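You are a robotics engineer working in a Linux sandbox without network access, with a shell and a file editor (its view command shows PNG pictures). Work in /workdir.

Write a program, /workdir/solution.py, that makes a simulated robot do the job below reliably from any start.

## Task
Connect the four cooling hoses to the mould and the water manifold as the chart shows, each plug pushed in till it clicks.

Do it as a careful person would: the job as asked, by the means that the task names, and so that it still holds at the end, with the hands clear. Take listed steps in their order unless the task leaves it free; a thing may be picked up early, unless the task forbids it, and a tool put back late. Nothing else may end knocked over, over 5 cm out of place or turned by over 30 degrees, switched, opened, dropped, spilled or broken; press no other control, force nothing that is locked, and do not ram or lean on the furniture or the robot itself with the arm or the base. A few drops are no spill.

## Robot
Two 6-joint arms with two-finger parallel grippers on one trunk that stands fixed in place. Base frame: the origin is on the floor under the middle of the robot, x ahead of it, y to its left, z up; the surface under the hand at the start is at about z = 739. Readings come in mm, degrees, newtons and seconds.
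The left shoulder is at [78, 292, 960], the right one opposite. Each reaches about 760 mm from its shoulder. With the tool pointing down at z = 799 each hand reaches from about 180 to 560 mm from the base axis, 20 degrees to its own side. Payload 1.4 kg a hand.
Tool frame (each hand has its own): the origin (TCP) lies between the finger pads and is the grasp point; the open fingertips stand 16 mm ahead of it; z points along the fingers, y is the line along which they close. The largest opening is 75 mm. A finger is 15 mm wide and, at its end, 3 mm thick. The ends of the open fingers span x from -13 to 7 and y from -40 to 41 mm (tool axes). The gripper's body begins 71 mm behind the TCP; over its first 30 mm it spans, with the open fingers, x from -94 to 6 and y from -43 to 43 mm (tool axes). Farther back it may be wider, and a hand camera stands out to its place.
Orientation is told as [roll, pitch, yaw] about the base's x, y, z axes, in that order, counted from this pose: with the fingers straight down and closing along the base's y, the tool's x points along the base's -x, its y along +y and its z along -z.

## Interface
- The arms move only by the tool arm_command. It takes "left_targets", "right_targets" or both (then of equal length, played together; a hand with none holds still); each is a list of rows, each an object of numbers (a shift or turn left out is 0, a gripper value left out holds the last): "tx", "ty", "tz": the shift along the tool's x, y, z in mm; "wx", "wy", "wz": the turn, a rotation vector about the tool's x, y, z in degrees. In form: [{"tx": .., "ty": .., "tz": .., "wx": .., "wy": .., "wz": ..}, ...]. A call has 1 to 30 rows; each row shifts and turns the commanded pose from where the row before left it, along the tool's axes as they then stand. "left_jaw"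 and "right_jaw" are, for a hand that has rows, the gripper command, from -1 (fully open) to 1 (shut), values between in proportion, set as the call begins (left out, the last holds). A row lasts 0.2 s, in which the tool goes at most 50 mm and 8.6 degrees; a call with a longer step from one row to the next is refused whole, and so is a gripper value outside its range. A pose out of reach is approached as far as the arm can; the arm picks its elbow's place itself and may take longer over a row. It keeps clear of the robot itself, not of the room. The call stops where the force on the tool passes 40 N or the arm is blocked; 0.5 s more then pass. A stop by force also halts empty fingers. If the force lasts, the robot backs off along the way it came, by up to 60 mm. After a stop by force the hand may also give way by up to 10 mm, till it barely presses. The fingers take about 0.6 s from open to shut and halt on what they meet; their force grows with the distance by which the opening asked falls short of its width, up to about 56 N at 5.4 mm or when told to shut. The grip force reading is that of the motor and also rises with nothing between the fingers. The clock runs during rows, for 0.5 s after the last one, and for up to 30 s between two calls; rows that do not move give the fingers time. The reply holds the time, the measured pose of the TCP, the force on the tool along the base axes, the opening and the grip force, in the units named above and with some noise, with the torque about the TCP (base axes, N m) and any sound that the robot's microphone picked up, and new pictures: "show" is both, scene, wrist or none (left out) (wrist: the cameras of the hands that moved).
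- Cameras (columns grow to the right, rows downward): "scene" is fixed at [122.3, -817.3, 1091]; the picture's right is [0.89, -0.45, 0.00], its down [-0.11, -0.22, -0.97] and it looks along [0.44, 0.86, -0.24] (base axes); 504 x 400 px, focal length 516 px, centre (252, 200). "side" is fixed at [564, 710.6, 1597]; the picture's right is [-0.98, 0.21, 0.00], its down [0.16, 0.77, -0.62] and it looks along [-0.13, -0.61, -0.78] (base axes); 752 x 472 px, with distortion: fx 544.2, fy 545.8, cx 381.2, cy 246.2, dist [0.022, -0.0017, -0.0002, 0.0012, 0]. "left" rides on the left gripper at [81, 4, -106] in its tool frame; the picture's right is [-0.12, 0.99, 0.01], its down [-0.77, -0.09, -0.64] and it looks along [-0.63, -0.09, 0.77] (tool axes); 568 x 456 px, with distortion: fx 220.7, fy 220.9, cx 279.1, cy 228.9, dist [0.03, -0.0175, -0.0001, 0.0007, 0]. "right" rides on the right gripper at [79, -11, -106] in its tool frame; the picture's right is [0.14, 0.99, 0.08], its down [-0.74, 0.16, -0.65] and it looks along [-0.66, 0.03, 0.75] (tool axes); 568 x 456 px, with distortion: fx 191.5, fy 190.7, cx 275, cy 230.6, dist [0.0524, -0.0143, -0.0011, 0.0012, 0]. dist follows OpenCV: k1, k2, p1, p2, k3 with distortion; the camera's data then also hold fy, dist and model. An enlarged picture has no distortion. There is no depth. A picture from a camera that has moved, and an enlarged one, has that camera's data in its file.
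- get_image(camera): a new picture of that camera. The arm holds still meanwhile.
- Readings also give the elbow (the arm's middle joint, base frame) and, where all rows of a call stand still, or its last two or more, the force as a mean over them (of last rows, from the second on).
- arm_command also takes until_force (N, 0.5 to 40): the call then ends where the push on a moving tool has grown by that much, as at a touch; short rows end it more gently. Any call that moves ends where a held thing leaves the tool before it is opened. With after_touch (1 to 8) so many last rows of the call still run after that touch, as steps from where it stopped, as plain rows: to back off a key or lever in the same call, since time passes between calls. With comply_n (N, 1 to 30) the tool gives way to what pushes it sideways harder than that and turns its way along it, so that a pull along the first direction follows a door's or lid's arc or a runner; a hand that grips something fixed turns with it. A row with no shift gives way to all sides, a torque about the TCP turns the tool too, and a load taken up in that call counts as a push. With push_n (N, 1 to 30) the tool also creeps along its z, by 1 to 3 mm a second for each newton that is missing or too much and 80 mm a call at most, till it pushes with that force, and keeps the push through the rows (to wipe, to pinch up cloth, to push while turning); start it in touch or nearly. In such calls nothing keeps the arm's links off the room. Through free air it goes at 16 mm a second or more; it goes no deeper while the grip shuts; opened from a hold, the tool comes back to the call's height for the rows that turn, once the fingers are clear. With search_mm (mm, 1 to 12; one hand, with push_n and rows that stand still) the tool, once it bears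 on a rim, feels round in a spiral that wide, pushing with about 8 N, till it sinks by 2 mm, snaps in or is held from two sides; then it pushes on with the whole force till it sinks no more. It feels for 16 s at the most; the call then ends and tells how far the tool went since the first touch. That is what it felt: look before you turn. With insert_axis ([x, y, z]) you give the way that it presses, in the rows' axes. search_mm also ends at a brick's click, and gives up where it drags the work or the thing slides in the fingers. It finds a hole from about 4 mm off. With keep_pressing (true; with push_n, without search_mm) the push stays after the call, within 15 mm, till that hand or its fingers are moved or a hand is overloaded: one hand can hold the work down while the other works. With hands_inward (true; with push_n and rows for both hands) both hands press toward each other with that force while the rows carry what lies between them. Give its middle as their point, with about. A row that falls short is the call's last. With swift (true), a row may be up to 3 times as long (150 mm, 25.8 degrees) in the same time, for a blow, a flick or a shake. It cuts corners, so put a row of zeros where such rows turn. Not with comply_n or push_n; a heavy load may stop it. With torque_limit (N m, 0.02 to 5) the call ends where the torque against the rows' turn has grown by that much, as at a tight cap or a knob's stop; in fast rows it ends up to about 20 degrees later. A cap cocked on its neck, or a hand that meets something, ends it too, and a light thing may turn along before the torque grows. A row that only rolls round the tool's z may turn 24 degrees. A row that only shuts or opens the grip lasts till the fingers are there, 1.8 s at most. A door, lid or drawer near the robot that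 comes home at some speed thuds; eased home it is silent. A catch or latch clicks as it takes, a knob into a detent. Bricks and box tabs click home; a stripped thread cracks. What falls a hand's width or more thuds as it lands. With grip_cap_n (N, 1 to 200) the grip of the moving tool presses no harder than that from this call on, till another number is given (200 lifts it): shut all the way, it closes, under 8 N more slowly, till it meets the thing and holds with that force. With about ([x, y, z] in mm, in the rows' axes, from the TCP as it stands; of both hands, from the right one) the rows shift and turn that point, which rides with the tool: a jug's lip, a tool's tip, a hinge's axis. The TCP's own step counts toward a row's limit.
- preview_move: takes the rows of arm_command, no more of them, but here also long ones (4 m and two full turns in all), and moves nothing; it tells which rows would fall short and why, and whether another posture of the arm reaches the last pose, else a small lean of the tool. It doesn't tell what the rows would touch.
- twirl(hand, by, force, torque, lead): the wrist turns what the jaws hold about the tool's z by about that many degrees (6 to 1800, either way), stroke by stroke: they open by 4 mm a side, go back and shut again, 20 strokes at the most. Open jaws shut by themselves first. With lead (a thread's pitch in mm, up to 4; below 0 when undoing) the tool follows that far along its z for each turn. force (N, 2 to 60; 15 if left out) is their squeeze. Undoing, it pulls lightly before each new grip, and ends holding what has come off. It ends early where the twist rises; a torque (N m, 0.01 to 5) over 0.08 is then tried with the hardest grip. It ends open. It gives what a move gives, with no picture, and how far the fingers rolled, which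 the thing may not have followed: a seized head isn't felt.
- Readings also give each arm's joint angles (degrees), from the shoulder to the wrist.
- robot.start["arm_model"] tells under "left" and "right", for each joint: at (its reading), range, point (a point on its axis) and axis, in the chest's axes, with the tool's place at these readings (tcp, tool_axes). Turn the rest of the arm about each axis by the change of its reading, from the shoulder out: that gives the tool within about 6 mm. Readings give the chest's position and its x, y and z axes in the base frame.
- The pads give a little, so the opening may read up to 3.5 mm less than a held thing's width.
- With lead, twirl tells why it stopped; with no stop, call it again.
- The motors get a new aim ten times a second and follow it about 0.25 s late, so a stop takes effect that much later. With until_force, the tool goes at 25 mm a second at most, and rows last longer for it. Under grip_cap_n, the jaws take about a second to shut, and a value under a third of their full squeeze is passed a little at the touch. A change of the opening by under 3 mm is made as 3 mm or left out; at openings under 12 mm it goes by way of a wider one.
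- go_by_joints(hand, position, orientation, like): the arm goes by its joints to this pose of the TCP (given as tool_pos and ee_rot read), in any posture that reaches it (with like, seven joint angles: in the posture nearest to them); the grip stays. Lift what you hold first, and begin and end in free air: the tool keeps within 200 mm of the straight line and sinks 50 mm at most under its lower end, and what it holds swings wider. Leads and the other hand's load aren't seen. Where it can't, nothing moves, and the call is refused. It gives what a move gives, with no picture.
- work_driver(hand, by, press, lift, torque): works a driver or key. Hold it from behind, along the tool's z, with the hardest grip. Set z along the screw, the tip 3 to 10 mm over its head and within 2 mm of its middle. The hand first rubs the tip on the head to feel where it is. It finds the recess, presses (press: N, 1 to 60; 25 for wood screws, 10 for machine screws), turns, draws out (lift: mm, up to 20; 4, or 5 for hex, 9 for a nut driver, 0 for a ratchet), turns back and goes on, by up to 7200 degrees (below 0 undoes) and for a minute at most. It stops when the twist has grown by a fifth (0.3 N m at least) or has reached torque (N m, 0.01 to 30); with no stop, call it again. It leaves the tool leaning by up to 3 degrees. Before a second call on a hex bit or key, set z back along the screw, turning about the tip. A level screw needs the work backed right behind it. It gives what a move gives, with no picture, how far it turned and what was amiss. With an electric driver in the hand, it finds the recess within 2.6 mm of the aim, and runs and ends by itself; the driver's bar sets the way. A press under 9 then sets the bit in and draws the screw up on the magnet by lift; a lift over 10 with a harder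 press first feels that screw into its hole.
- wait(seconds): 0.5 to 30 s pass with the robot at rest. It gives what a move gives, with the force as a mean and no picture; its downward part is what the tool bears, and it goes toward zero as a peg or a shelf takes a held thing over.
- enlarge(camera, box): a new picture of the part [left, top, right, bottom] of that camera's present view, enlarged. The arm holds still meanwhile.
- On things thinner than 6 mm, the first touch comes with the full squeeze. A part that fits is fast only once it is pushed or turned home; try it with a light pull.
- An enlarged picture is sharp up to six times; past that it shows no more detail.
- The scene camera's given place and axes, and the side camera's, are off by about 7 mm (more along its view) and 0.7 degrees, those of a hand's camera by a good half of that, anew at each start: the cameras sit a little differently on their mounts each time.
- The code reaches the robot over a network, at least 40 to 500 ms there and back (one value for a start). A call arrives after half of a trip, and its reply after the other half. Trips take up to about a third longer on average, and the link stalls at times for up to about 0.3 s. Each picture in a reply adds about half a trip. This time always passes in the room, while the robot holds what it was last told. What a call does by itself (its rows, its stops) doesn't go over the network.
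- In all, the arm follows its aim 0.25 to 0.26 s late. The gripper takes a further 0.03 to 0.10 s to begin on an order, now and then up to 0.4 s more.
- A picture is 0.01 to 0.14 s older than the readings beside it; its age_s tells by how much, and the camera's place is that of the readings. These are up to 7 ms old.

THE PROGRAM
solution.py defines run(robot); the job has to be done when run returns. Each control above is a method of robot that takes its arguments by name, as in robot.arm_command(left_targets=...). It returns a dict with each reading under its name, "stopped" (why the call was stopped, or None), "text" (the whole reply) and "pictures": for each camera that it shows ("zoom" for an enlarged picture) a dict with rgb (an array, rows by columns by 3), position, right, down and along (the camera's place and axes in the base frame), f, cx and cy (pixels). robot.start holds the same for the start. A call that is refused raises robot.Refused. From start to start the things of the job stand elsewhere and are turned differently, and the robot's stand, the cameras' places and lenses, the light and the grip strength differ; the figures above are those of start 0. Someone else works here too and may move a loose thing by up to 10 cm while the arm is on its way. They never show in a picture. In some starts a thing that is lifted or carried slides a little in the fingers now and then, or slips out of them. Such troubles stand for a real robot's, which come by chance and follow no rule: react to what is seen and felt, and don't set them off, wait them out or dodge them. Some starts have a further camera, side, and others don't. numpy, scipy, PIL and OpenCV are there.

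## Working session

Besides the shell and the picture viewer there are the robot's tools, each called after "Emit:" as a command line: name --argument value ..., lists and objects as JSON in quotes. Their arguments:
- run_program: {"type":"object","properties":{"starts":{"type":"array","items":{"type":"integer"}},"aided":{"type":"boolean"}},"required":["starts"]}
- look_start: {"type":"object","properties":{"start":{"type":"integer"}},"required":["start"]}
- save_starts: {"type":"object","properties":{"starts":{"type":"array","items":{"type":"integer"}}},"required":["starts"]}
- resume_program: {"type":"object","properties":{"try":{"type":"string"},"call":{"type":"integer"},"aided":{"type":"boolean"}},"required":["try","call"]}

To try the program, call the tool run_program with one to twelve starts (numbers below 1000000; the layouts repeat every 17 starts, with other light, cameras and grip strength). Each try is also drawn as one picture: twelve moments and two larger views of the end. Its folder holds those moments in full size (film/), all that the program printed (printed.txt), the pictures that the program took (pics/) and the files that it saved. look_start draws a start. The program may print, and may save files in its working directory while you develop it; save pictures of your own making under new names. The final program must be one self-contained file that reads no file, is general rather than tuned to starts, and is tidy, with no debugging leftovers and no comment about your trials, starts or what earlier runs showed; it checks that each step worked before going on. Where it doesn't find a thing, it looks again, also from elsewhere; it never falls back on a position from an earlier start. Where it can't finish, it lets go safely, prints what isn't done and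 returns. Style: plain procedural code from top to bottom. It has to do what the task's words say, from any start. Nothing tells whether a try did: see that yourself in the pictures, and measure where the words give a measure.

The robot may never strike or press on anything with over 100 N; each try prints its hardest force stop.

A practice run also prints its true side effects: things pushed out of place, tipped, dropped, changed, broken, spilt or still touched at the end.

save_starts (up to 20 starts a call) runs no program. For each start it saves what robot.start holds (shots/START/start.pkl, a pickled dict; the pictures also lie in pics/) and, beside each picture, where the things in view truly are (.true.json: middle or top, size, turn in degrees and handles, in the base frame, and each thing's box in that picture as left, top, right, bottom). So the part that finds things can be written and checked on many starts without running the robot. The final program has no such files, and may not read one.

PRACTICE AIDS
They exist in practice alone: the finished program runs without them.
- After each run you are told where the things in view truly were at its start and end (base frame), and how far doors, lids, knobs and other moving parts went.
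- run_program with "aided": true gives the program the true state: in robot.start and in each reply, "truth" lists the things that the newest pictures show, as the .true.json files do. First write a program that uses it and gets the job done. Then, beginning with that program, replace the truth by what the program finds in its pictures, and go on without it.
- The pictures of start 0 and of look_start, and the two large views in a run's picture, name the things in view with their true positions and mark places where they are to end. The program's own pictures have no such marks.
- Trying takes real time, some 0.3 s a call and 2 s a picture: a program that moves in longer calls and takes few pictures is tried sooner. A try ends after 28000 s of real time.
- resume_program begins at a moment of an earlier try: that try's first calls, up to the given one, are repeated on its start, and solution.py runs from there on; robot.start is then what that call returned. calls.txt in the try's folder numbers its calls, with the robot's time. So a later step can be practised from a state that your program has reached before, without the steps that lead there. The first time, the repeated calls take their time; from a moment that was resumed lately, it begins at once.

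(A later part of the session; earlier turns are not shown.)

```bash
cd /workdir && wc -l src/*.py && cat src/g_act.py
```

```text
   69 src/a_head.py
  283 src/b_kin.py
  122 src/c_cal.py
  179 src/d_rig.py
  191 src/e_plug.py
  283 src/f_plan.py
  363 src/g_act.py
  158 src/z_run.py
 1648 total


# ---------------------------------------------------------------- handling the plugs

def holding(bot, rig, hand):
    return abs(bot["reply"][hand + "_width"] - GRIP_WIDTH * rig["size"]) < 2


def park(bot, hand):
    """Take a hand out of the way, by its joints if it can't get there in a straight line."""
    position, tool = mirrored(hand, *PARKED)
    if move(bot, hand, [(position, tool)]):
        return
    q = inverse(hand, position, tool).tolist()
    try:
        bot["reply"] = bot["robot"].go_by_joints(hand=hand, position=position.tolist(), orientation=[0, -PARKED[4], 0],
                                                 like=[-q[0], q[1], 0, q[2], q[3], 90 - q[4], -q[5]])
    except bot["robot"].Refused:
        return
    bot["command"][hand] = read_pose(bot["reply"], hand) if bot["reply"]["stopped"] else (position, tool)


def let_go(bot, rig, hand):
    """Open the fingers a little and take the hand up and away."""
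    position, tool = tool_pose(bot, hand)
    move(bot, hand, [(position, tool)], opening=np.clip(bot["reply"][hand + "_width"] + 6, 26, 75), rest=3)
    away = unit(UP - tool[:, 2])
    move(bot, hand, [(position + 30 * away, tool)], step=10)
    move(bot, hand, [(at_height(rig, position + 30 * (away - tool[:, 2]), 180), tool)], step=20)


def look_closely(bot, rig, step):
    """Look at the step's plug from above and from behind, and mend the step by that.  False if it is no longer there."""
    plug, hand, size = step["plug"], step["hand"], rig["size"]

    def adopt(seen):
        grasp = best_grasp(bot, rig, hand, seen, True)[1] if step["ready"] else None
        step.update(plug=seen, ready=grasp is not None, grasp=grasp or best_grasp(bot, rig, hand, seen, False)[1])
        return step["grasp"] is not None

    yaw = heading(plug["axis"]) + step["grasp"]["yaw"]
    poses = [(at_height(rig, middle_of(plug) - back * plug_axes(yaw, 0)[:, 0], 150), attitude(yaw, lean))
             for back, lean in ((0, 12), (32, 25), (65, 38))]
    move(bot, hand, [next((pose for pose in poses if leeway(bot, hand, pose) > 0), poses[0])], opening=45, rest=3)
    above = look_at(bot, hand, middle_of(plug), 65)
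    near = [other for other in loose_plugs(rig, above)
            if other["colour"] == plug["colour"] and np.linalg.norm(middle_of(other) - middle_of(plug)) < 50]
    dbg("  above", above["n"], [(in_rig(rig, p["tip"]), p["scores"]) for p in near] or None)  #D
    if not near or not adopt(near[0]):
        return False
    plug = step["plug"]
    position, tool, upward = grasp_pose(rig, plug, step["grasp"])
    hover = position + 62 * upward
    if not move(bot, hand, [(at_height(rig, hover, 140), tool), (hover, tool)], 25, step["grasp"]["opening"], rest=3):
        return False
    behind = look_at(bot, hand, middle_of(plug), 50)
    nearer = plug["tip"] + np.arange(-12, 70, 1.5)[:, None] * unit(above["eye"] - middle_of(plug))
    guess = dict(plug, tip=nearer[contrast(behind, plug["colour"], nearer, plug["axis"], size, 2.2).mean(axis=1).argmax()])
    plug = fit_plug([above, behind], guess, size, lying(rig))
    dbg("  behind", behind["n"], in_rig(rig, plug["tip"]), np.degrees(plug["axis"][2]), *plug["scores"], list(step["grasp"].values()) if min(plug["scores"]) > 0.25 else None)  #D
    return min(plug["scores"]) > 0.25 and adopt(plug)


def close_on(bot, hand, position, tool, upward, opening, pressing=0):
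    """Bring the open fingers down to a pose and shut them.  True if they hold something."""
    lead = None
    if move(bot, hand, [(position + 57 * upward, tool)], 20, opening):
        lead = creep(bot, hand, (position, tool), FINGERTIP, -upward, (47, 38, 30, 23), 1.3, 14)
    if lead is None or not move(bot, hand, [(position + lead - pressing * upward, tool)], step=4):
        return False
    down = (tool_pose(bot, hand)[0] - position) @ tool  #D
    n = look_at(bot, hand, position, 50)["n"]  #D
    drive(bot, {hand: []}, opening=0, rest=6)
    dbg("  shut", n, down, (tool_pose(bot, hand)[0] - position) @ tool, bot["reply"][hand + "_width"])  #D
    return bot["reply"][hand + "_width"] > 4


def pick(bot, rig, step):
    """Take the step's plug from the table.  A loose hose that is only just held is not taken to its port."""
    if not look_closely(bot, rig, step):
        return False
    hand, (position, tool, upward) = step["hand"], grasp_pose(rig, step["plug"], step["grasp"])
    picked = close_on(bot, hand, position, tool, upward, step["grasp"]["opening"], pressing=4)
    shallow = (tool_pose(bot, hand)[0] - position) @ upward > 8
    step["ready"] = step["ready"] and holding(bot, rig, hand) and not (shallow and step["anchor"] is None)
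    return picked


def grip_hose(bot, rig, step):
    """Look at the hose that hangs from the step's anchor from both sides, and grip it.  Returns the grip, or None."""
    hand, anchor = step["hand"], step["anchor"]
    for out, yaw in ((110, 80), (160, 65)):
        poses = {eye: (at_height(rig, anchor + rig["axes"] @ [-out, SIDE[eye] * 150, 0], 200),
                       attitude(rig["yaw"] - SIDE[eye] * yaw, 42)) for eye in HANDS}
        drive(bot, {eye: path_through(bot, eye, [poses[eye]]) for eye in HANDS}, opening=56, rest=4)
        span = [anchor, at_height(rig, anchor - 190 * rig["axes"][:, 0], 10)]
        line = trace_hose(rig, [look_at(bot, eye, span, 70) for eye in HANDS], step["other"])
        grip = hose_grip(bot, rig, hand, line)
        dbg("  hose", len(_D["views"]) - 2, len(line), grip and (in_rig(rig, grip["position"]), *list(grip.values())[2:]))  #D
        if grip is not None:
            break
    else:
        return None
    park(bot, OTHER[hand])
    position, tool = grip["position"], grip["tool"]
    bent = anchor + turn([0, 0, SIDE[hand] * max(grip["skew"] - 30, 0) * 0.6]) @ (position - anchor)
    if not (move(bot, hand, [(at_height(rig, position, 170), tool), (position + 45 * UP, tool)], 25)
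            and move(bot, hand, [(position, tool), (bent, tool)], step=8)):
        return None
    dbg("  astride", look_at(bot, hand, position, 60)["n"], (tool_pose(bot, hand)[0] - bent) @ tool)  #D
    drive(bot, {hand: []}, opening=0, rest=6)
    dbg("  gripped", bot["reply"][hand + "_width"])  #D
    lifted = bot["reply"][hand + "_width"] > 4 and move(bot, hand, [(bent + 15 * UP + 8 * unit(anchor - bent), tool)], step=10)
    return grip if lifted else None


def find_held_end(bot, rig, helper, colour, wanted):
    """Look with the helping hand for the plug that the other holds out by its hose."""
    views = []
    for yaw, lean, ahead, above in ((25, 35, 60, 95), (-10, 12, 50, 125), (-45, 35, 60, 95)):
        tool = attitude(heading(-wanted["axis"]) - SIDE[helper] * yaw, lean)
        move(bot, helper, [(middle_of(wanted) + ahead * wanted["axis"] + above * UP, tool)], opening=70, rest=3)
        views.append(look_at(bot, helper, middle_of(wanted), 95))
    plug = plug_in_air(rig, views, colour, wanted)
    note(("air", views[0]["n"]), plug)  #D
    dbg("  air", views[0]["n"], plug and (in_rig(rig, plug["tip"]), (plug["tip"] - wanted["tip"]) @ axes_along(wanted["axis"]), np.degrees(plug["axis"] @ axes_along(wanted["axis"]))[1:], plug["scores"]))  #D
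    return plug


def offer_plug(bot, rig, step):
    """Hold a gripped hose out toward the other hand, and turn it till both can get at its plug.

    Returns their two grasps, or None.
    """
    hand, anchor, grip, side = step["hand"], step["anchor"], step["grip"], SIDE[step["hand"]]
    chord, rise = 0.88 * grip["length"], min((at_height(rig, anchor, 120) - anchor)[2], 0.55 * grip["length"])
    out = anchor + plug_axes(rig["yaw"] - side * 143, np.degrees(np.arcsin(rise / chord)))[:, 0] * chord
    ideal, aim = plug_axes(rig["yaw"] - side * 108, 12), np.array([rig["yaw"] - side * 108, 32])
    reach = 0.9 * (SHORT_HOSE - grip["length"])
    changes = np.array(sorted(itertools.product(range(-40, 41, 5), range(-70, 21, 5)), key=np.linalg.norm))
    for _ in range(4):
        aim = next((angles for angles in aim + changes
                    if in_free_air(bot, rig, hand, (out, plug_axes(*angles) @ attitude(0, grip["lean"])))), aim)
        dbg("  aim", aim)  #D
        moved = move(bot, hand, [(out, plug_axes(*aim) @ attitude(0, grip["lean"]))], step=10, rest=2)
        if not moved or bot["reply"][hand + "_width"] < 4:
            return None
        expected = {"tip": out + reach * ideal[:, 0], "axis": ideal[:, 0]}
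        plug = step["plug"] = find_held_end(bot, rig, OTHER[hand], rig["seated"][step["other"]], expected)
        if plug is None:
            aim = aim + [0, 20]
            continue
        grasps = passing_poses(bot, rig, hand, plug)
        if grasps is not None:
            return grasps
        aim, reach = aim - [1, 1.1] * np.degrees(np.arcsin(plug["axis"] @ ideal[:, 1:])), np.linalg.norm(plug["tip"] - out)
    return None


def fetch_end(bot, rig, step):
    """Get hold of the plug that hangs over the table's edge: lift its hose, pass it to the other hand and take it back."""
    hand, helper, step["grip"] = step["hand"], OTHER[step["hand"]], grip_hose(bot, rig, step)
    grasps = None if step["grip"] is None else offer_plug(bot, rig, step)
    if grasps is None:
        return False
    front, (position, tool, upward) = grasps
    picked = close_on(bot, helper, *front, FROM_THE_FRONT["opening"])
    if picked:
        snap(bot, "offered")  #D
        drive(bot, {hand: []}, opening=FROM_BEHIND["opening"], rest=5)
        picked = close_on(bot, hand, position + tool_pose(bot, helper)[0] - front[0], tool, upward, FROM_BEHIND["opening"])
    let_go(bot, rig, helper)
    park(bot, helper)
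    return picked


def route_to(bot, rig, step, goal):
    """The poses by which a held plug goes over the other hoses to above its goal.

    A loose hose is drawn along straight and turned last.  A short one is too stiff to be turned on the table, where
    it would sweep the others off: it is lifted clear, turned, and paid out again with its far end trailing.
    A hose with one end seated, at its anchor, is never stretched.
    """
    hand, anchor = step["hand"], step["anchor"]
    position, tool = tool_pose(bot, hand)
    swept = in_rig(rig, np.array([position, position - 220 * tool[:, 2], goal[0], goal[0] - 220 * goal[1][:, 2]]))[:, 1]
    hurdles = [in_rig(rig, rig["ports"][port]) for port in rig["seated"]]
    lowest = max([55, in_rig(rig, goal[0])[2] + 10]
                 + [up + 50 for _, left, up in hurdles if swept.min() - 40 < left < swept.max() + 40])
    reach = np.inf if anchor is None else max(np.linalg.norm(position - anchor), np.linalg.norm(goal[0] - anchor), 170)

    def aloft(point, height):
        local = in_rig(rig, point)
        point = from_rig(rig, [np.clip(local[0], -150, -78), local[1], height])
        if anchor is not None:
            level = at_height(rig, anchor, height)
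            spare = np.sqrt(reach ** 2 - (level[2] - anchor[2]) ** 2)
            point = level + (point - level) * min(spare / np.linalg.norm(point - level), 1)
        return point

    if step["short"] and anchor is None and abs(turn_vector(goal[1] @ tool.T)[2]) > 45:
        back = plug_axes(heading(goal[1][:, 0]) + step["grasp"]["yaw"], 0)[:, 0]
        return [(aloft(position, 300), tool)] + [(aloft(goal[0] + behind * back, height), goal[1])
                                                 for behind, height in ((190, 300), (70, 195), (0, lowest))]
    for height in (lowest, 150):
        route = [(aloft(position, height), tool), (aloft(goal[0], height), goal[1])]
        way = route[1][0] - route[0][0]
        if anchor is None and way @ step["plug"]["axis"] > 70:
            bends = [(route[1][0] - 50 * unit(way), axes) for _, axes in poses_between(*route, 9)]
            route[1:1] = [bend for bend in bends if leeway(bot, hand, bend) > 3][:1]
        if all(clearance(rig, hand_points(bot, hand, pose, 20)).min() > 8
               for leg in zip(route, route[1:]) for pose in poses_between(*leg, 8)):
            break
    return route


def carry(bot, rig, step, goal):
    """Take a held plug to a pose.  False if it was lost on the way."""
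    hand, route = step["hand"], route_to(bot, rig, step, goal)
    position, tool = tool_pose(bot, hand)
    legs = [([(position + 25 * unit(UP - tool[:, 1] * tool[2, 1]), tool)], 10), (route, 18), ([goal], 14)]
    return all(move(bot, hand, poses, pace, rest=1) and bot["reply"][hand + "_width"] > 4 for poses, pace in legs)


def watch_from(bot, rig, hand, port, bearing, height):
    """Bring the free hand to where its camera sees a port from the side."""
    yaw = rig["yaw"] - SIDE[hand] * bearing
    for distance in range(150, 400, 15):
        position = at_height(rig, rig["ports"][port] - 35 * rig["axes"][:, 0] - distance * turn([0, 0, yaw])[:, 0], height)
        if joint_room(joints_for(bot, hand, position, attitude(yaw, 54))) > 8:
            break
    move(bot, hand, [(position + 40 * UP, attitude(yaw, 54)), (position, attitude(yaw, 54))], opening=70, rest=3)


def fit_hold(rig, sides, own, held, colour):
    """Fit a plug between the fingers to pictures from its side and one by the hand's own camera."""
    position, tool = own["tool"]

    def between_fingers(plug):
        return [(plug["tip"] - 36 * plug["axis"] - position) @ tool[:, 1] / 0.3, plug["axis"] @ tool[:, 1] / 0.03]

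    guesses = [(position + tool @ (middle_of(held) + [x, 0, z]), tool @ turn([0, pitch, 0]) @ held["axis"])
               for x in range(-14, 15, 2) for z in range(-12, 13, 2) for pitch in range(-28, 29, 4)]
    middles, axes = np.transpose(guesses, (1, 0, 2))
    best = sum(contrast(side, colour, middles + 27 * axes, axes, rig["size"], 2).mean(axis=1) for side in sides).argmax()
    guess = dict(plug_at(middles[best], axes[best]), colour=colour)
    return fit_plug(sides + [dict(own, trusted=OUTLINE[:, :1] > 51)], guess, rig["size"], between_fingers)


def measure_hold(bot, rig, hand, port, held, colour):
    """How the plug lies in the fingers before its port, as the free hand sees it from several sides.  None if unclear."""
    position, tool = tool_pose(bot, hand)
    scene, sides = [rig["ports"][port], position + tool @ (held["tip"] - 56 * held["axis"])], []
    for bearing, height in ((42, 185), (68, 160), (55, 140)):
        watch_from(bot, rig, OTHER[hand], port, bearing, height)
        sides.append(look_at(bot, OTHER[hand], scene, 25))
    sides, own = [side for side in sides if align_to_port(rig, side, port)] or sides, look_at(bot, hand, scene, 20)
    position, tool = own["tool"]
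    align_to_port(rig, own, port)
    plug = fit_hold(rig, sides, own, held, colour)
    for side in sides: note(("hold", side["n"]), plug)  #D
    dbg("  hold", sides[0]["n"], max(plug["scores"][:-1]), (plug["tip"] - own["tool"][0]) @ tool @ attitude(0, HOLD_LEAN).T, np.degrees(plug["axis"] @ tool @ attitude(0, HOLD_LEAN).T)[1:], *plug["scores"])  #D
    if max(plug["scores"][:-1]) < 0.35:
        return None
    return dict(held, tip=tool.T @ (plug["tip"] - position), axis=tool.T @ plug["axis"])


def fits_at_port(bot, rig, hand, port, held):
    """Whether a plug held so is held firmly and can go home without the hand meeting the mould or the table."""
    position, tool = port_pose(rig, port, held, [SEAT_DEPTH * rig["size"], 0, 0])
    points = hand_points(bot, hand, (position, tool), GRIP_WIDTH)
    dbg("  fits", clearance(dict(rig, seated={}), points).min(), clearance(rig, points).min())  #D
    return (clearance(dict(rig, seated={}), points).min() > -0.8 and in_rig(rig, points)[:, 2].min() > 10
            and joint_room(joints_for(bot, hand, position, tool)) > 2)


def held_tip(bot, rig, hand, port, held, load=0.0):
    """Where the tip of a held plug is from a port, in the rig's axes."""
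    position, tool = tool_pose(bot, hand, load)
    return (position + tool @ held["tip"] - rig["ports"][port]) @ rig["axes"]


def push_home(bot, rig, hand, port, held, mouth):
    """Push a plug on from the pose at its port's mouth, harder and harder.  True if it clicked.

    The soft joints are wound up so that the force runs straight through the plug, which is rocked lest it bind.
    """
    inward, q = rig["axes"][:, 0], joints_for(bot, hand, *mouth)
    pushing = joint_torques(hand, q, inward, rig["ports"][port])
    rocking = np.array([turn(angle * inward) @ UP * (0 < angle <= 360) for angle in range(0, 421, 60)]) @ arm_chain(hand, q)[1].T

    def press(depths, torques):
        path = np.array([joints_for(bot, hand, mouth[0] + depth * inward, mouth[1]) for depth in np.atleast_1d(depths)])
        return drive(bot, {hand: np.clip(path + torques / STIFFNESS, JOINT_MIN, JOINT_MAX)})

    bot["clicked"] = False
    if not press(np.arange(min(held_tip(bot, rig, hand, port, held)[0] + 2, 4), 4.5), 0):
        return False
    dbg("  entered", held_tip(bot, rig, hand, port, held))  #D
    for force, twist in PUSHES:
        going = press(np.clip(held_tip(bot, rig, hand, port, held)[0], 4, 20), force * pushing + twist * rocking)
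        tip = held_tip(bot, rig, hand, port, held, -force * pushing)
        felt = np.linalg.norm(bot["reply"][hand + "_contact_force"])
        dbg("  push", force, tip, felt)  #D
        missed = (force >= 12 and tip[0] < 3) or (force >= 15 and tip[0] < 4.4) or np.linalg.norm(tip[1:]) > 12
        if bot["clicked"] or missed or felt > 35 or not (going and holding(bot, rig, hand)):
            break
    if not bot["reply"]["stopped"]:
        press(np.clip(tip[0], 0, 20), np.linspace(force * pushing, 0, 8))
    dbg("  eased", held_tip(bot, rig, hand, port, held), bot["clicked"], force)  #D
    return bot["clicked"]


def showing_pose(bot, rig, hand, port, gap):
    """The pose before a port at which the hand's own camera sees the port above the held plug."""
    held = planned_hold(bot, rig, hand, port)
    return port_pose(rig, port, held, [-gap, 0.45 * (bot["mount"][hand][0][1] + bot["errors"][hand][10]), -9.5])


def plug_in(bot, rig, hand, port, colour):
    """Put a plug that is held before its port in.  True if it clicked or at least sticks there.

    After a miss it is aimed a little aside, first against the pull of its hose.
    """
    held, (position, tool) = planned_hold(bot, rig, hand, port), showing_pose(bot, rig, hand, port, 29)
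    sight, inward = tool.T @ (rig["ports"][port] - position), rig["axes"][:, 0]
    snap(bot, "show " + port)  #D
    for aside, up in ((0, 0.5), (1.7, 0.5), (-1.7, 0.5), (0, 2.2), (0, -1.3)):
        lead = creep(bot, hand, (position, tool), sight, inward, (9, 6, 3, 0), 2, 58)
        if lead is None or not holding(bot, rig, hand):
            return False
        held = measure_hold(bot, rig, hand, port, held, colour)
        if held is None or not fits_at_port(bot, rig, hand, port, held):
            return False
        mouth, axes = port_pose(rig, port, held, [0, aside * np.sign(lead @ rig["axes"][:, 1]), up])
        lead = creep(bot, hand, (mouth, axes), held["tip"], inward, (24, 19, 14.5, 11, 8, 5.5, 3.5), 0.8, 58, lead)
        if lead is None:
            return False
        dbg("  aimed", look_at(bot, OTHER[hand], rig["ports"][port] - 20 * inward, 45)["n"], aside, up, lead)  #D
        if push_home(bot, rig, hand, port, held, (mouth + lead, axes)):
            return True
        move(bot, hand, [(mouth + lead - 20 * inward, axes)], step=4)
        if held_tip(bot, rig, hand, port, held)[0] > -2:
            dbg("  STUCK", held_tip(bot, rig, hand, port, held))  #D
            rig["unlatched"].add(port)
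            return True
    return False


def push_again(bot, rig, hand, port, gap):
    """Take fresh holds of a plug that stands out of its port by a gap, and push it till it clicks."""
    held, depth = planned_hold(bot, rig, hand, port), SEAT_DEPTH * rig["size"] - gap
    position, tool = port_pose(rig, port, held, [depth, 0, 0])
    move(bot, hand, [(at_height(rig, position - 45 * tool[:, 2], 180), tool)])
    for _ in range(3):
        if close_on(bot, hand, position, tool, unit(UP - tool[:, 2]), 27) and holding(bot, rig, hand):
            here, axes = tool_pose(bot, hand)
            mouth = here - depth * rig["axes"][:, 0]
            if push_home(bot, rig, hand, port, {"tip": axes.T @ (rig["ports"][port] - mouth)}, (mouth, axes)):
                rig["unlatched"].discard(port)
        let_go(bot, rig, hand)
        if port not in rig["unlatched"]:
            break
```

```bash
cd /workdir && cat src/z_run.py && cat src/a_head.py && cat devtail.py build.py
```

```text
# ---------------------------------------------------------------- the job

def get_bearings(bot):
    """Look round from many stances, measure the arms' errors, and find the rig."""
    stations, rig = [], None
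    for shift in ((0, 0, 0, 0, 0), (-30, 30, 15, -8, -4)):
        for stance in STANCES:
            move_both(bot, np.add(stance, shift), opening=0, rest=3)
            stations += [[look(bot, hand, WIDE), look(bot, hand, NARROW)] for hand in HANDS]
        tips = {hand: fingertip_ray([narrow for _, narrow in stations if narrow["hand"] == hand]) for hand in HANDS}
        miss = calibrate(bot, stations, {hand: ray for hand, ray in tips.items() if ray is not None})
        rig = find_rig([place_view(bot, view) for views in stations for view in views])
        dbg("calibrated", miss, bot["errors"], rig)  #D
        note("errors", bot["errors"]); note("rig", rig)  #D
        if rig is not None and miss < 1:
            break
    return rig


def get_circuit(bot, rig):
    """Read the chart that stands behind the manifold, till two pictures agree."""
    readings = []
    for stance, margin in itertools.product((STANCES[-1], (420, 250, 1100, -10, 60), (330, 120, 1050, 0, 65)), (170, 300)):
        move_both(bot, stance, rest=2)
        for hand in HANDS:
            circuit = read_chart(look_at(bot, hand, from_rig(rig, [[280, MANIFOLD + left, 170] for left in (-90, 90)]), margin))
            if circuit is not None and circuit in readings:
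                return circuit
            readings.append(circuit)
    return None


def go_to_lookout(bot, rig, ahead, aside, yaw):
    """Take the hands high over the table, first the one that may be in the other's way."""
    for hand in sorted(HANDS, key=lambda hand: SIDE[hand] * bot["command"][hand][0][1]):
        left = in_rig(rig, np.array([400, SIDE[hand] * aside, 0]))[1]
        if not move(bot, hand, [(from_rig(rig, [ahead, left, 260]), attitude(SIDE[hand] * yaw, 0))], opening=0, rest=2):
            park(bot, hand)


def survey(bot, rig, circuit):
    """Pictures of the table and the loose plugs in them, from one lookout after another while a plug is missing."""
    views, plugs = [], []
    free = {colour: len(set(ends) - set(rig["seated"])) for colour, ends in circuit.items()}
    due = {colour: count for colour, count in free.items() if count == 2 or not is_short(rig, circuit[colour])}
    for lookout in LOOKOUTS:
        go_to_lookout(bot, rig, *lookout)
        for hand, strip in itertools.product(HANDS, ((-100, 350), (230, 680))):
            views.append(look_at(bot, hand, [[x, SIDE[hand] * y, rig["origin"][2]] for x in (220, 620) for y in strip]))
            plugs = distinct(plugs + loose_plugs(rig, views[-1]))
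        if all(sum(plug["colour"] == colour for plug in plugs) >= count for colour, count in due.items()):
            break
    dbg("SURVEY", views[0]["n"], "call", _D["calls"], len(views), [(p["colour"][0], *in_rig(rig, middle_of(p)).round().astype(int).tolist(), round(heading(p["axis"])), round(100 * p["scores"][0])) for p in plugs])  #D
    return views, plugs


def seated_gap(bot, rig, port):
    """How far a port's plug is seen to stand out from home, from where the hands are; None if it isn't seen."""
    axis = rig["axes"][:, 0]
    home = {"colour": rig["seated"][port], "tip": rig["ports"][port] + SEAT_DEPTH * rig["size"] * axis, "axis": axis}

    def in_line(plug):
        return np.r_[np.cross(plug["tip"] - home["tip"], axis) / 1.5, np.cross(plug["axis"], axis) / 0.05]

    fits = [fit_plug([look_at(bot, hand, middle_of(home), 50)], home, rig["size"], in_line) for hand in HANDS]
    dbg("  seated", port, [(round(float(f["scores"][0]), 2), round(float((home["tip"] - f["tip"]) @ axis), 1)) for f in fits])  #D
    best = max(fits, key=lambda fit: fit["scores"][0])
    return (home["tip"] - best["tip"]) @ axis if best["scores"][0] > 0.3 else None


def check_ports(bot, rig, ports):
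    """See that the plugs in some ports sit home.  One that stands out is pushed in; an empty port counts as free again."""
    for lookout in LOOKOUTS[:3]:
        go_to_lookout(bot, rig, *lookout)
        gaps = {port: seated_gap(bot, rig, port) for port in ports}
        ports = [port for port, gap in gaps.items() if gap is None or gap > 4.5]
        if not ports:
            return True
        for port in ports:
            if gaps[port] is not None and lookout == LOOKOUTS[1]:
                hand = min(HANDS, key=lambda hand: reach_cost(bot, rig, hand, port))
                park(bot, OTHER[hand])
                push_again(bot, rig, hand, port, gaps[port])
    for port in ports:
        del rig["seated"][port]
        rig["unlatched"].discard(port)
    return False


def put_back(bot, rig, views, step):
    """Take a held plug to where it can be let go: a free place on the table, or out where a begun short hose hangs."""
    if step.get("grip") and bot["reply"][step["hand"] + "_width"] < 10:
        move(bot, step["hand"], [(step["grip"]["position"] + lift * UP, step["grip"]["tool"]) for lift in (30, 8)], step=10)
    elif step["short"] and step["anchor"] is not None:
        side = SIDE[step["hand"]]
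        position = at_height(rig, step["anchor"] + rig["axes"] @ [-165, -side * 135, 0], 110)
        pose = position, attitude(rig["yaw"] - side * 120, HOLD_LEAN)
        move(bot, step["hand"], route_to(bot, rig, step, pose) + [pose], step=15)
    else:
        carry(bot, rig, step, laying_pose(bot, rig, views, step)[1])


def do_step(bot, rig, views, step):
    """Pick a plug up and put it into its port or, failing that, in a better place.  True if it went in."""
    hand, other = step["hand"], OTHER[step["hand"]]
    if step["plug"] is None:
        picked = fetch_end(bot, rig, step)
    else:
        park(bot, other)
        picked = pick(bot, rig, step)
    if picked:
        rig["handled"].add(step["port"])
    seated = (picked and step["ready"] and carry(bot, rig, step, showing_pose(bot, rig, hand, step["port"], 38))
              and plug_in(bot, rig, hand, step["port"], step["plug"]["colour"]))
    park(bot, other)
    if seated:
        rig["seated"][step["port"]] = step["plug"]["colour"]
    elif 4 < bot["reply"][hand + "_width"] < (75 if picked else 10):
        put_back(bot, rig, views, step)
    let_go(bot, rig, hand)
    if step["port"] in rig["unlatched"]:
        push_again(bot, rig, hand, step["port"], 4)
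    snap(bot, "after " + step["port"])  #D
    dbg("STEP", "-", step["port"], hand, "fetch" if "grasp" not in step else "ready" if step["ready"] else "lay", bool(seated or picked and not step["ready"]))  #D
    return seated


def connect_hoses(bot, rig, circuit):
    """Go on step by step till all plugs are seen to sit home, or till nothing more can be done."""
    setbacks = []
    while len(setbacks) < 24 and not (len(rig["seated"]) == len(PORTS) and check_ports(bot, rig, PORTS)):
        if bot["reply"]["time_s"] > _LIMIT or len(setbacks) > _SETBACKS: return  #D
        views, plugs = survey(bot, rig, circuit)
        step = choose_step(bot, rig, circuit, views, plugs, setbacks)
        if step is None:
            return
        if not do_step(bot, rig, views, dict(step)):
            setbacks.append(step)
            if step["anchor"] is not None:
                check_ports(bot, rig, [step["other"]])


def run(robot):
    bot = wake(robot)
    rig = get_bearings(bot)
    circuit = None if rig is None else get_circuit(bot, rig)
    dbg(circuit)  #D
    if circuit is not None:
        connect_hoses(bot, rig, circuit)
    move_both(bot, PARKED, opening=75, rest=3)
    if circuit is None:
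        print("No hose is connected:", "the mould was not found." if rig is None else "the chart could not be read.")
    elif len(rig["seated"]) < len(PORTS) or rig["unlatched"]:
        print("Not connected:", ", ".join(port for port in PORTS if port not in rig["seated"] or port in rig["unlatched"]))
    else:
        print("All four hoses are connected.")
"""Plug four cooling hoses into a mould and its manifold as the chart behind them shows.

Lengths are in mm, angles in degrees, forces in N.  A pose is (position, rotation matrix).
"bot" holds the robot and what is known of it, "rig" the mould and manifold.
"""
import itertools

import cv2
import numpy as np
from scipy import ndimage, sparse
from scipy.optimize import least_squares
from scipy.spatial.distance import cdist

HANDS = ("left", "right")
SIDE = {"left": 1, "right": -1}
OTHER = {"left": "right", "right": "left"}
UP = np.array([0.0, 0.0, 1.0])

# The arms: link lengths, joint ranges and how the joints give under torque.
SHOULDER = np.array([60.0, 300.0, 960.0])
UPPER_ARM, FOREARM, WRIST = 264.4, np.array([-59.9, 0.0, 245.1]), 74.3
TOOL = np.array([43.9, 0.0, 166.2])
JOINT_MIN = np.array([-145.0, -85.0, 30.0, -88.0, -88.0, -118.0])
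JOINT_MAX = np.array([145.0, 115.0, 174.0, 88.0, 88.0, 118.0])
STIFFNESS = np.radians([80.0, 80.0, 80.0, 10.0, 10.0, 10.0])  # N m per degree
FLEX = np.array([0.045, 0.045, 0.04, 0.22, 0.22, 0.22])  # degrees per N m, unseen by the motors
PLAY = np.array([0.07, 0.07, 0.07, 0.17, 0.19, 0.17])  # degrees, unseen by the motors
ERROR_SPREAD = np.repeat([2.0, 2.0, 2.0, 4.0, 0.4], 3)  # joint zeros, arm shift, camera shift, camera turn
JOINT_NOISE = np.array([0.06, 0.03, 0.03, 0.06, 0.06, 0.06])
FINGERTIP = np.array([6.75, 0.0, 13.7])  # the corner of the shut fingers that the hand's camera sees

# The ports in the order in which the chart draws them from left to right: (to the left, above the table).
PORTS = {"1": (100, 74), "4": (60, 36), "2": (20, 74), "5": (-20, 36), "3": (-60, 74), "6": (-100, 36),
         "FLOW": (35.3, 43.3), "RETURN": (-35.3, 43.3)}
MANIFOLD = -280.0  # the manifold's middle, to the left of the mould's
CHART_DOTS = np.float32([[0, 0], [40, 60], [80, 0], [120, 60], [160, 0], [200, 60], [282, 60], [346, 60]])
HUES = {"green": (137, 35), "yellow": (48, 25), "red": (0, 23), "blue": (224, 35)}  # middle, half width
# Blocks of the mould and the manifold in the rig's axes: (shift to the left, low corner, high corner).
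BLOCKS = [(0, (0, -125, -50), (130, 125, 96)), (0, (-4, -144, -50), (134, 144, 14)), (0, (-4, -144, 96), (134, 144, 110)),
          (0, (12, -135, 96), (120, 135, 120)), (MANIFOLD, (0, -68, -50), (120, 68, 92)),
          (MANIFOLD, (-4, -92, -50), (60, 92, 6))]
BENCH = (-215, -720, -110), (170, 640, -8)  # its top is taken lower than it is, since the fingers may touch it
EDGE = BENCH[0][0]
TRUNK = (-300, -500, 700), (166, 500, 852)  # the plate that carries the arms, in the base frame

# Points on a plug's outline: (distance behind its tip, radius, angle round the rim from the side toward the tip).
SLEEVE = [(back, 6.3, 0) for back in (45, 48, 50, 52, 53)] + [(54.1, 6.3, angle) for angle in (-10, -20, -30, -38)]
BARREL = [(back, 8.7, 0) for back in range(15, 41, 3)] + [(12.6, 8.7, angle) for angle in (35, 42, 49)]
NIPPLE = [(back, 3.9, 0) for back in (3, 4.5, 6, 7.5, 9)] + [(0, 2.9, angle) for angle in (55, 70, 85)]
HALF_OUTLINE = np.array(SLEEVE + BARREL + NIPPLE, float)
OUTLINE = np.vstack([HALF_OUTLINE, HALF_OUTLINE * [1, 1, -1] + [0, 0, 180]])
ON_SLEEVE = OUTLINE[:, 0] > 44
PLUG_RADIUS, SEAT_DEPTH, GRIP_WIDTH = 8.7, 12.6, 16.7
SHORT_HOSE = 295.0  # from behind one plug to the tip of the other

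# A plug is held at the back of its barrel, with the hand leaning back so that it clears the mould's top plate.
HOLD_BACK, HOLD_LEAN = 44.0, 35.0
READY = {"yaw": 0, "lean": HOLD_LEAN, "roll": 0, "back": HOLD_BACK, "above": 7, "opening": 30}
# The two grasps by which one hand passes a plug to the other.
FROM_THE_FRONT = {"yaw": 180, "lean": 70, "back": 8, "above": 0, "opening": 45}
FROM_BEHIND = {"yaw": 0, "lean": HOLD_LEAN, "back": 43, "above": 8, "opening": 40}
# The pushes that seat a plug: (force, rocking torque in N m).
PUSHES = [(3, 0), (6, 0.1), (9, 0.15), (12, 0.2), (15, 0.25), (18, 0.3), (20, 0.35), (21, 0.45), (21, 0.6), (23, 0.35)]
PARKED = (290, 440, 1000, 0, 10)
LOOKOUTS = [(-150, 200, 0), (-100, 300, 0), (-190, 130, 0), (-80, 150, -25), (-200, 350, 20)]  # ahead, aside, yaw
WIDE, NARROW = (-1.2, -0.96, 1.2, 0.96), (-0.7, -0.7, 0.7, 0.4)
STANCES = [(400, 250, 1000, -20, 25), (330, 330, 900, -80, 30), (400, 420, 900, -45, 30), (300, 400, 880, -10, 35),
           (380, 300, 900, 45, 30), (380, 200, 900, 85, 30), (400, 130, 900, 15, 38), (370, 130, 890, -55, 52),
           (300, 130, 870, -30, 25), (290, 250, 850, 0, 38), (360, 110, 930, 0, 20), (380, 160, 1080, -5, 65)]


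import pickle as _pk, time as _tm, traceback as _tb
np.set_printoptions(precision=1, suppress=True, linewidth=220)
_D = {"views": [], "trace": [], "f": None, "t0": _tm.time(), "truth": None, "notes": {}}
_LIMIT, _SETBACKS = 1900, 9
def dbg(*a):
    print(*[round(float(x), 2) if isinstance(x, (float, np.floating)) else x for x in a], file=_D["f"], flush=True)
def note(k, v): _D["notes"][k] = v
def trace(bot, paths):
    o = bot["reply"]
    extra = [l for l in o["text"].split("\n") if not l.startswith(("left_", "right_", "chest", "time_s", "left joints", "right joints", "stops so", "hardest press"))]
    _D["trace"].append(({h: bot["command"][h] for h in paths}, {k: v for k, v in o.items() if k not in ("pictures", "truth")}))
    if extra: dbg("   !! t", o["time_s"], "call", _D["calls"], extra)
def keep(bot, view):
    view["n"] = len(_D["views"]); view["truth"] = _D["truth"]; view["t"] = bot["reply"]["time_s"]; view["call"] = _D["calls"]
    _D["views"].append({k: v for k, v in view.items() if k != "rgb"})
def snap(bot, label):
    p = bot["robot"].get_image(camera="scene")["pictures"]["scene"]
    _D["snaps"] = _D.get("snaps", 0) + 1
    cv2.imwrite("s%02d_%s.jpg" % (_D["snaps"], label.replace(" ", "_")), np.asarray(p["rgb"], np.uint8)[..., ::-1])
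class _Spy:
    def __init__(s, r): s.r = r; s.start = r.start; s.Refused = r.Refused; _D["calls"] = 0
    def __getattr__(s, n):
        def f(**k):
            _D["calls"] += 1
            o = getattr(s.r, n)(**k); _D["truth"] = o.get("truth")
            return o
        return f
_run = run
def run(robot):
    _D["f"] = open("log.txt", "w")
    try: _run(_Spy(robot))
    except Exception:
        dbg(_tb.format_exc()); print("CRASH")
    finally:
        dbg("real time", _tm.time() - _D["t0"], "cpu", _tm.process_time(), "calls", _D["calls"])
        _pk.dump({"views": _D["views"], "trace": _D["trace"], "start": _D.get("start", robot.start), "notes": _D["notes"]}, open("log.pkl", "wb"))
import glob,sys
src=''.join(open(f).read() for f in sorted(glob.glob('/workdir/src/*.py')))
open('/workdir/sol.py','w').write(src+open('/workdir/devtail.py').read())
if 'final' in sys.argv: open('/workdir/solution.py','w').write(''.join(l for l in src.splitlines(True) if not l.rstrip().endswith('#D')))
elif 'lib' not in sys.argv: open('/workdir/solution.py','w').write(open('/workdir/sol.py').read())
```

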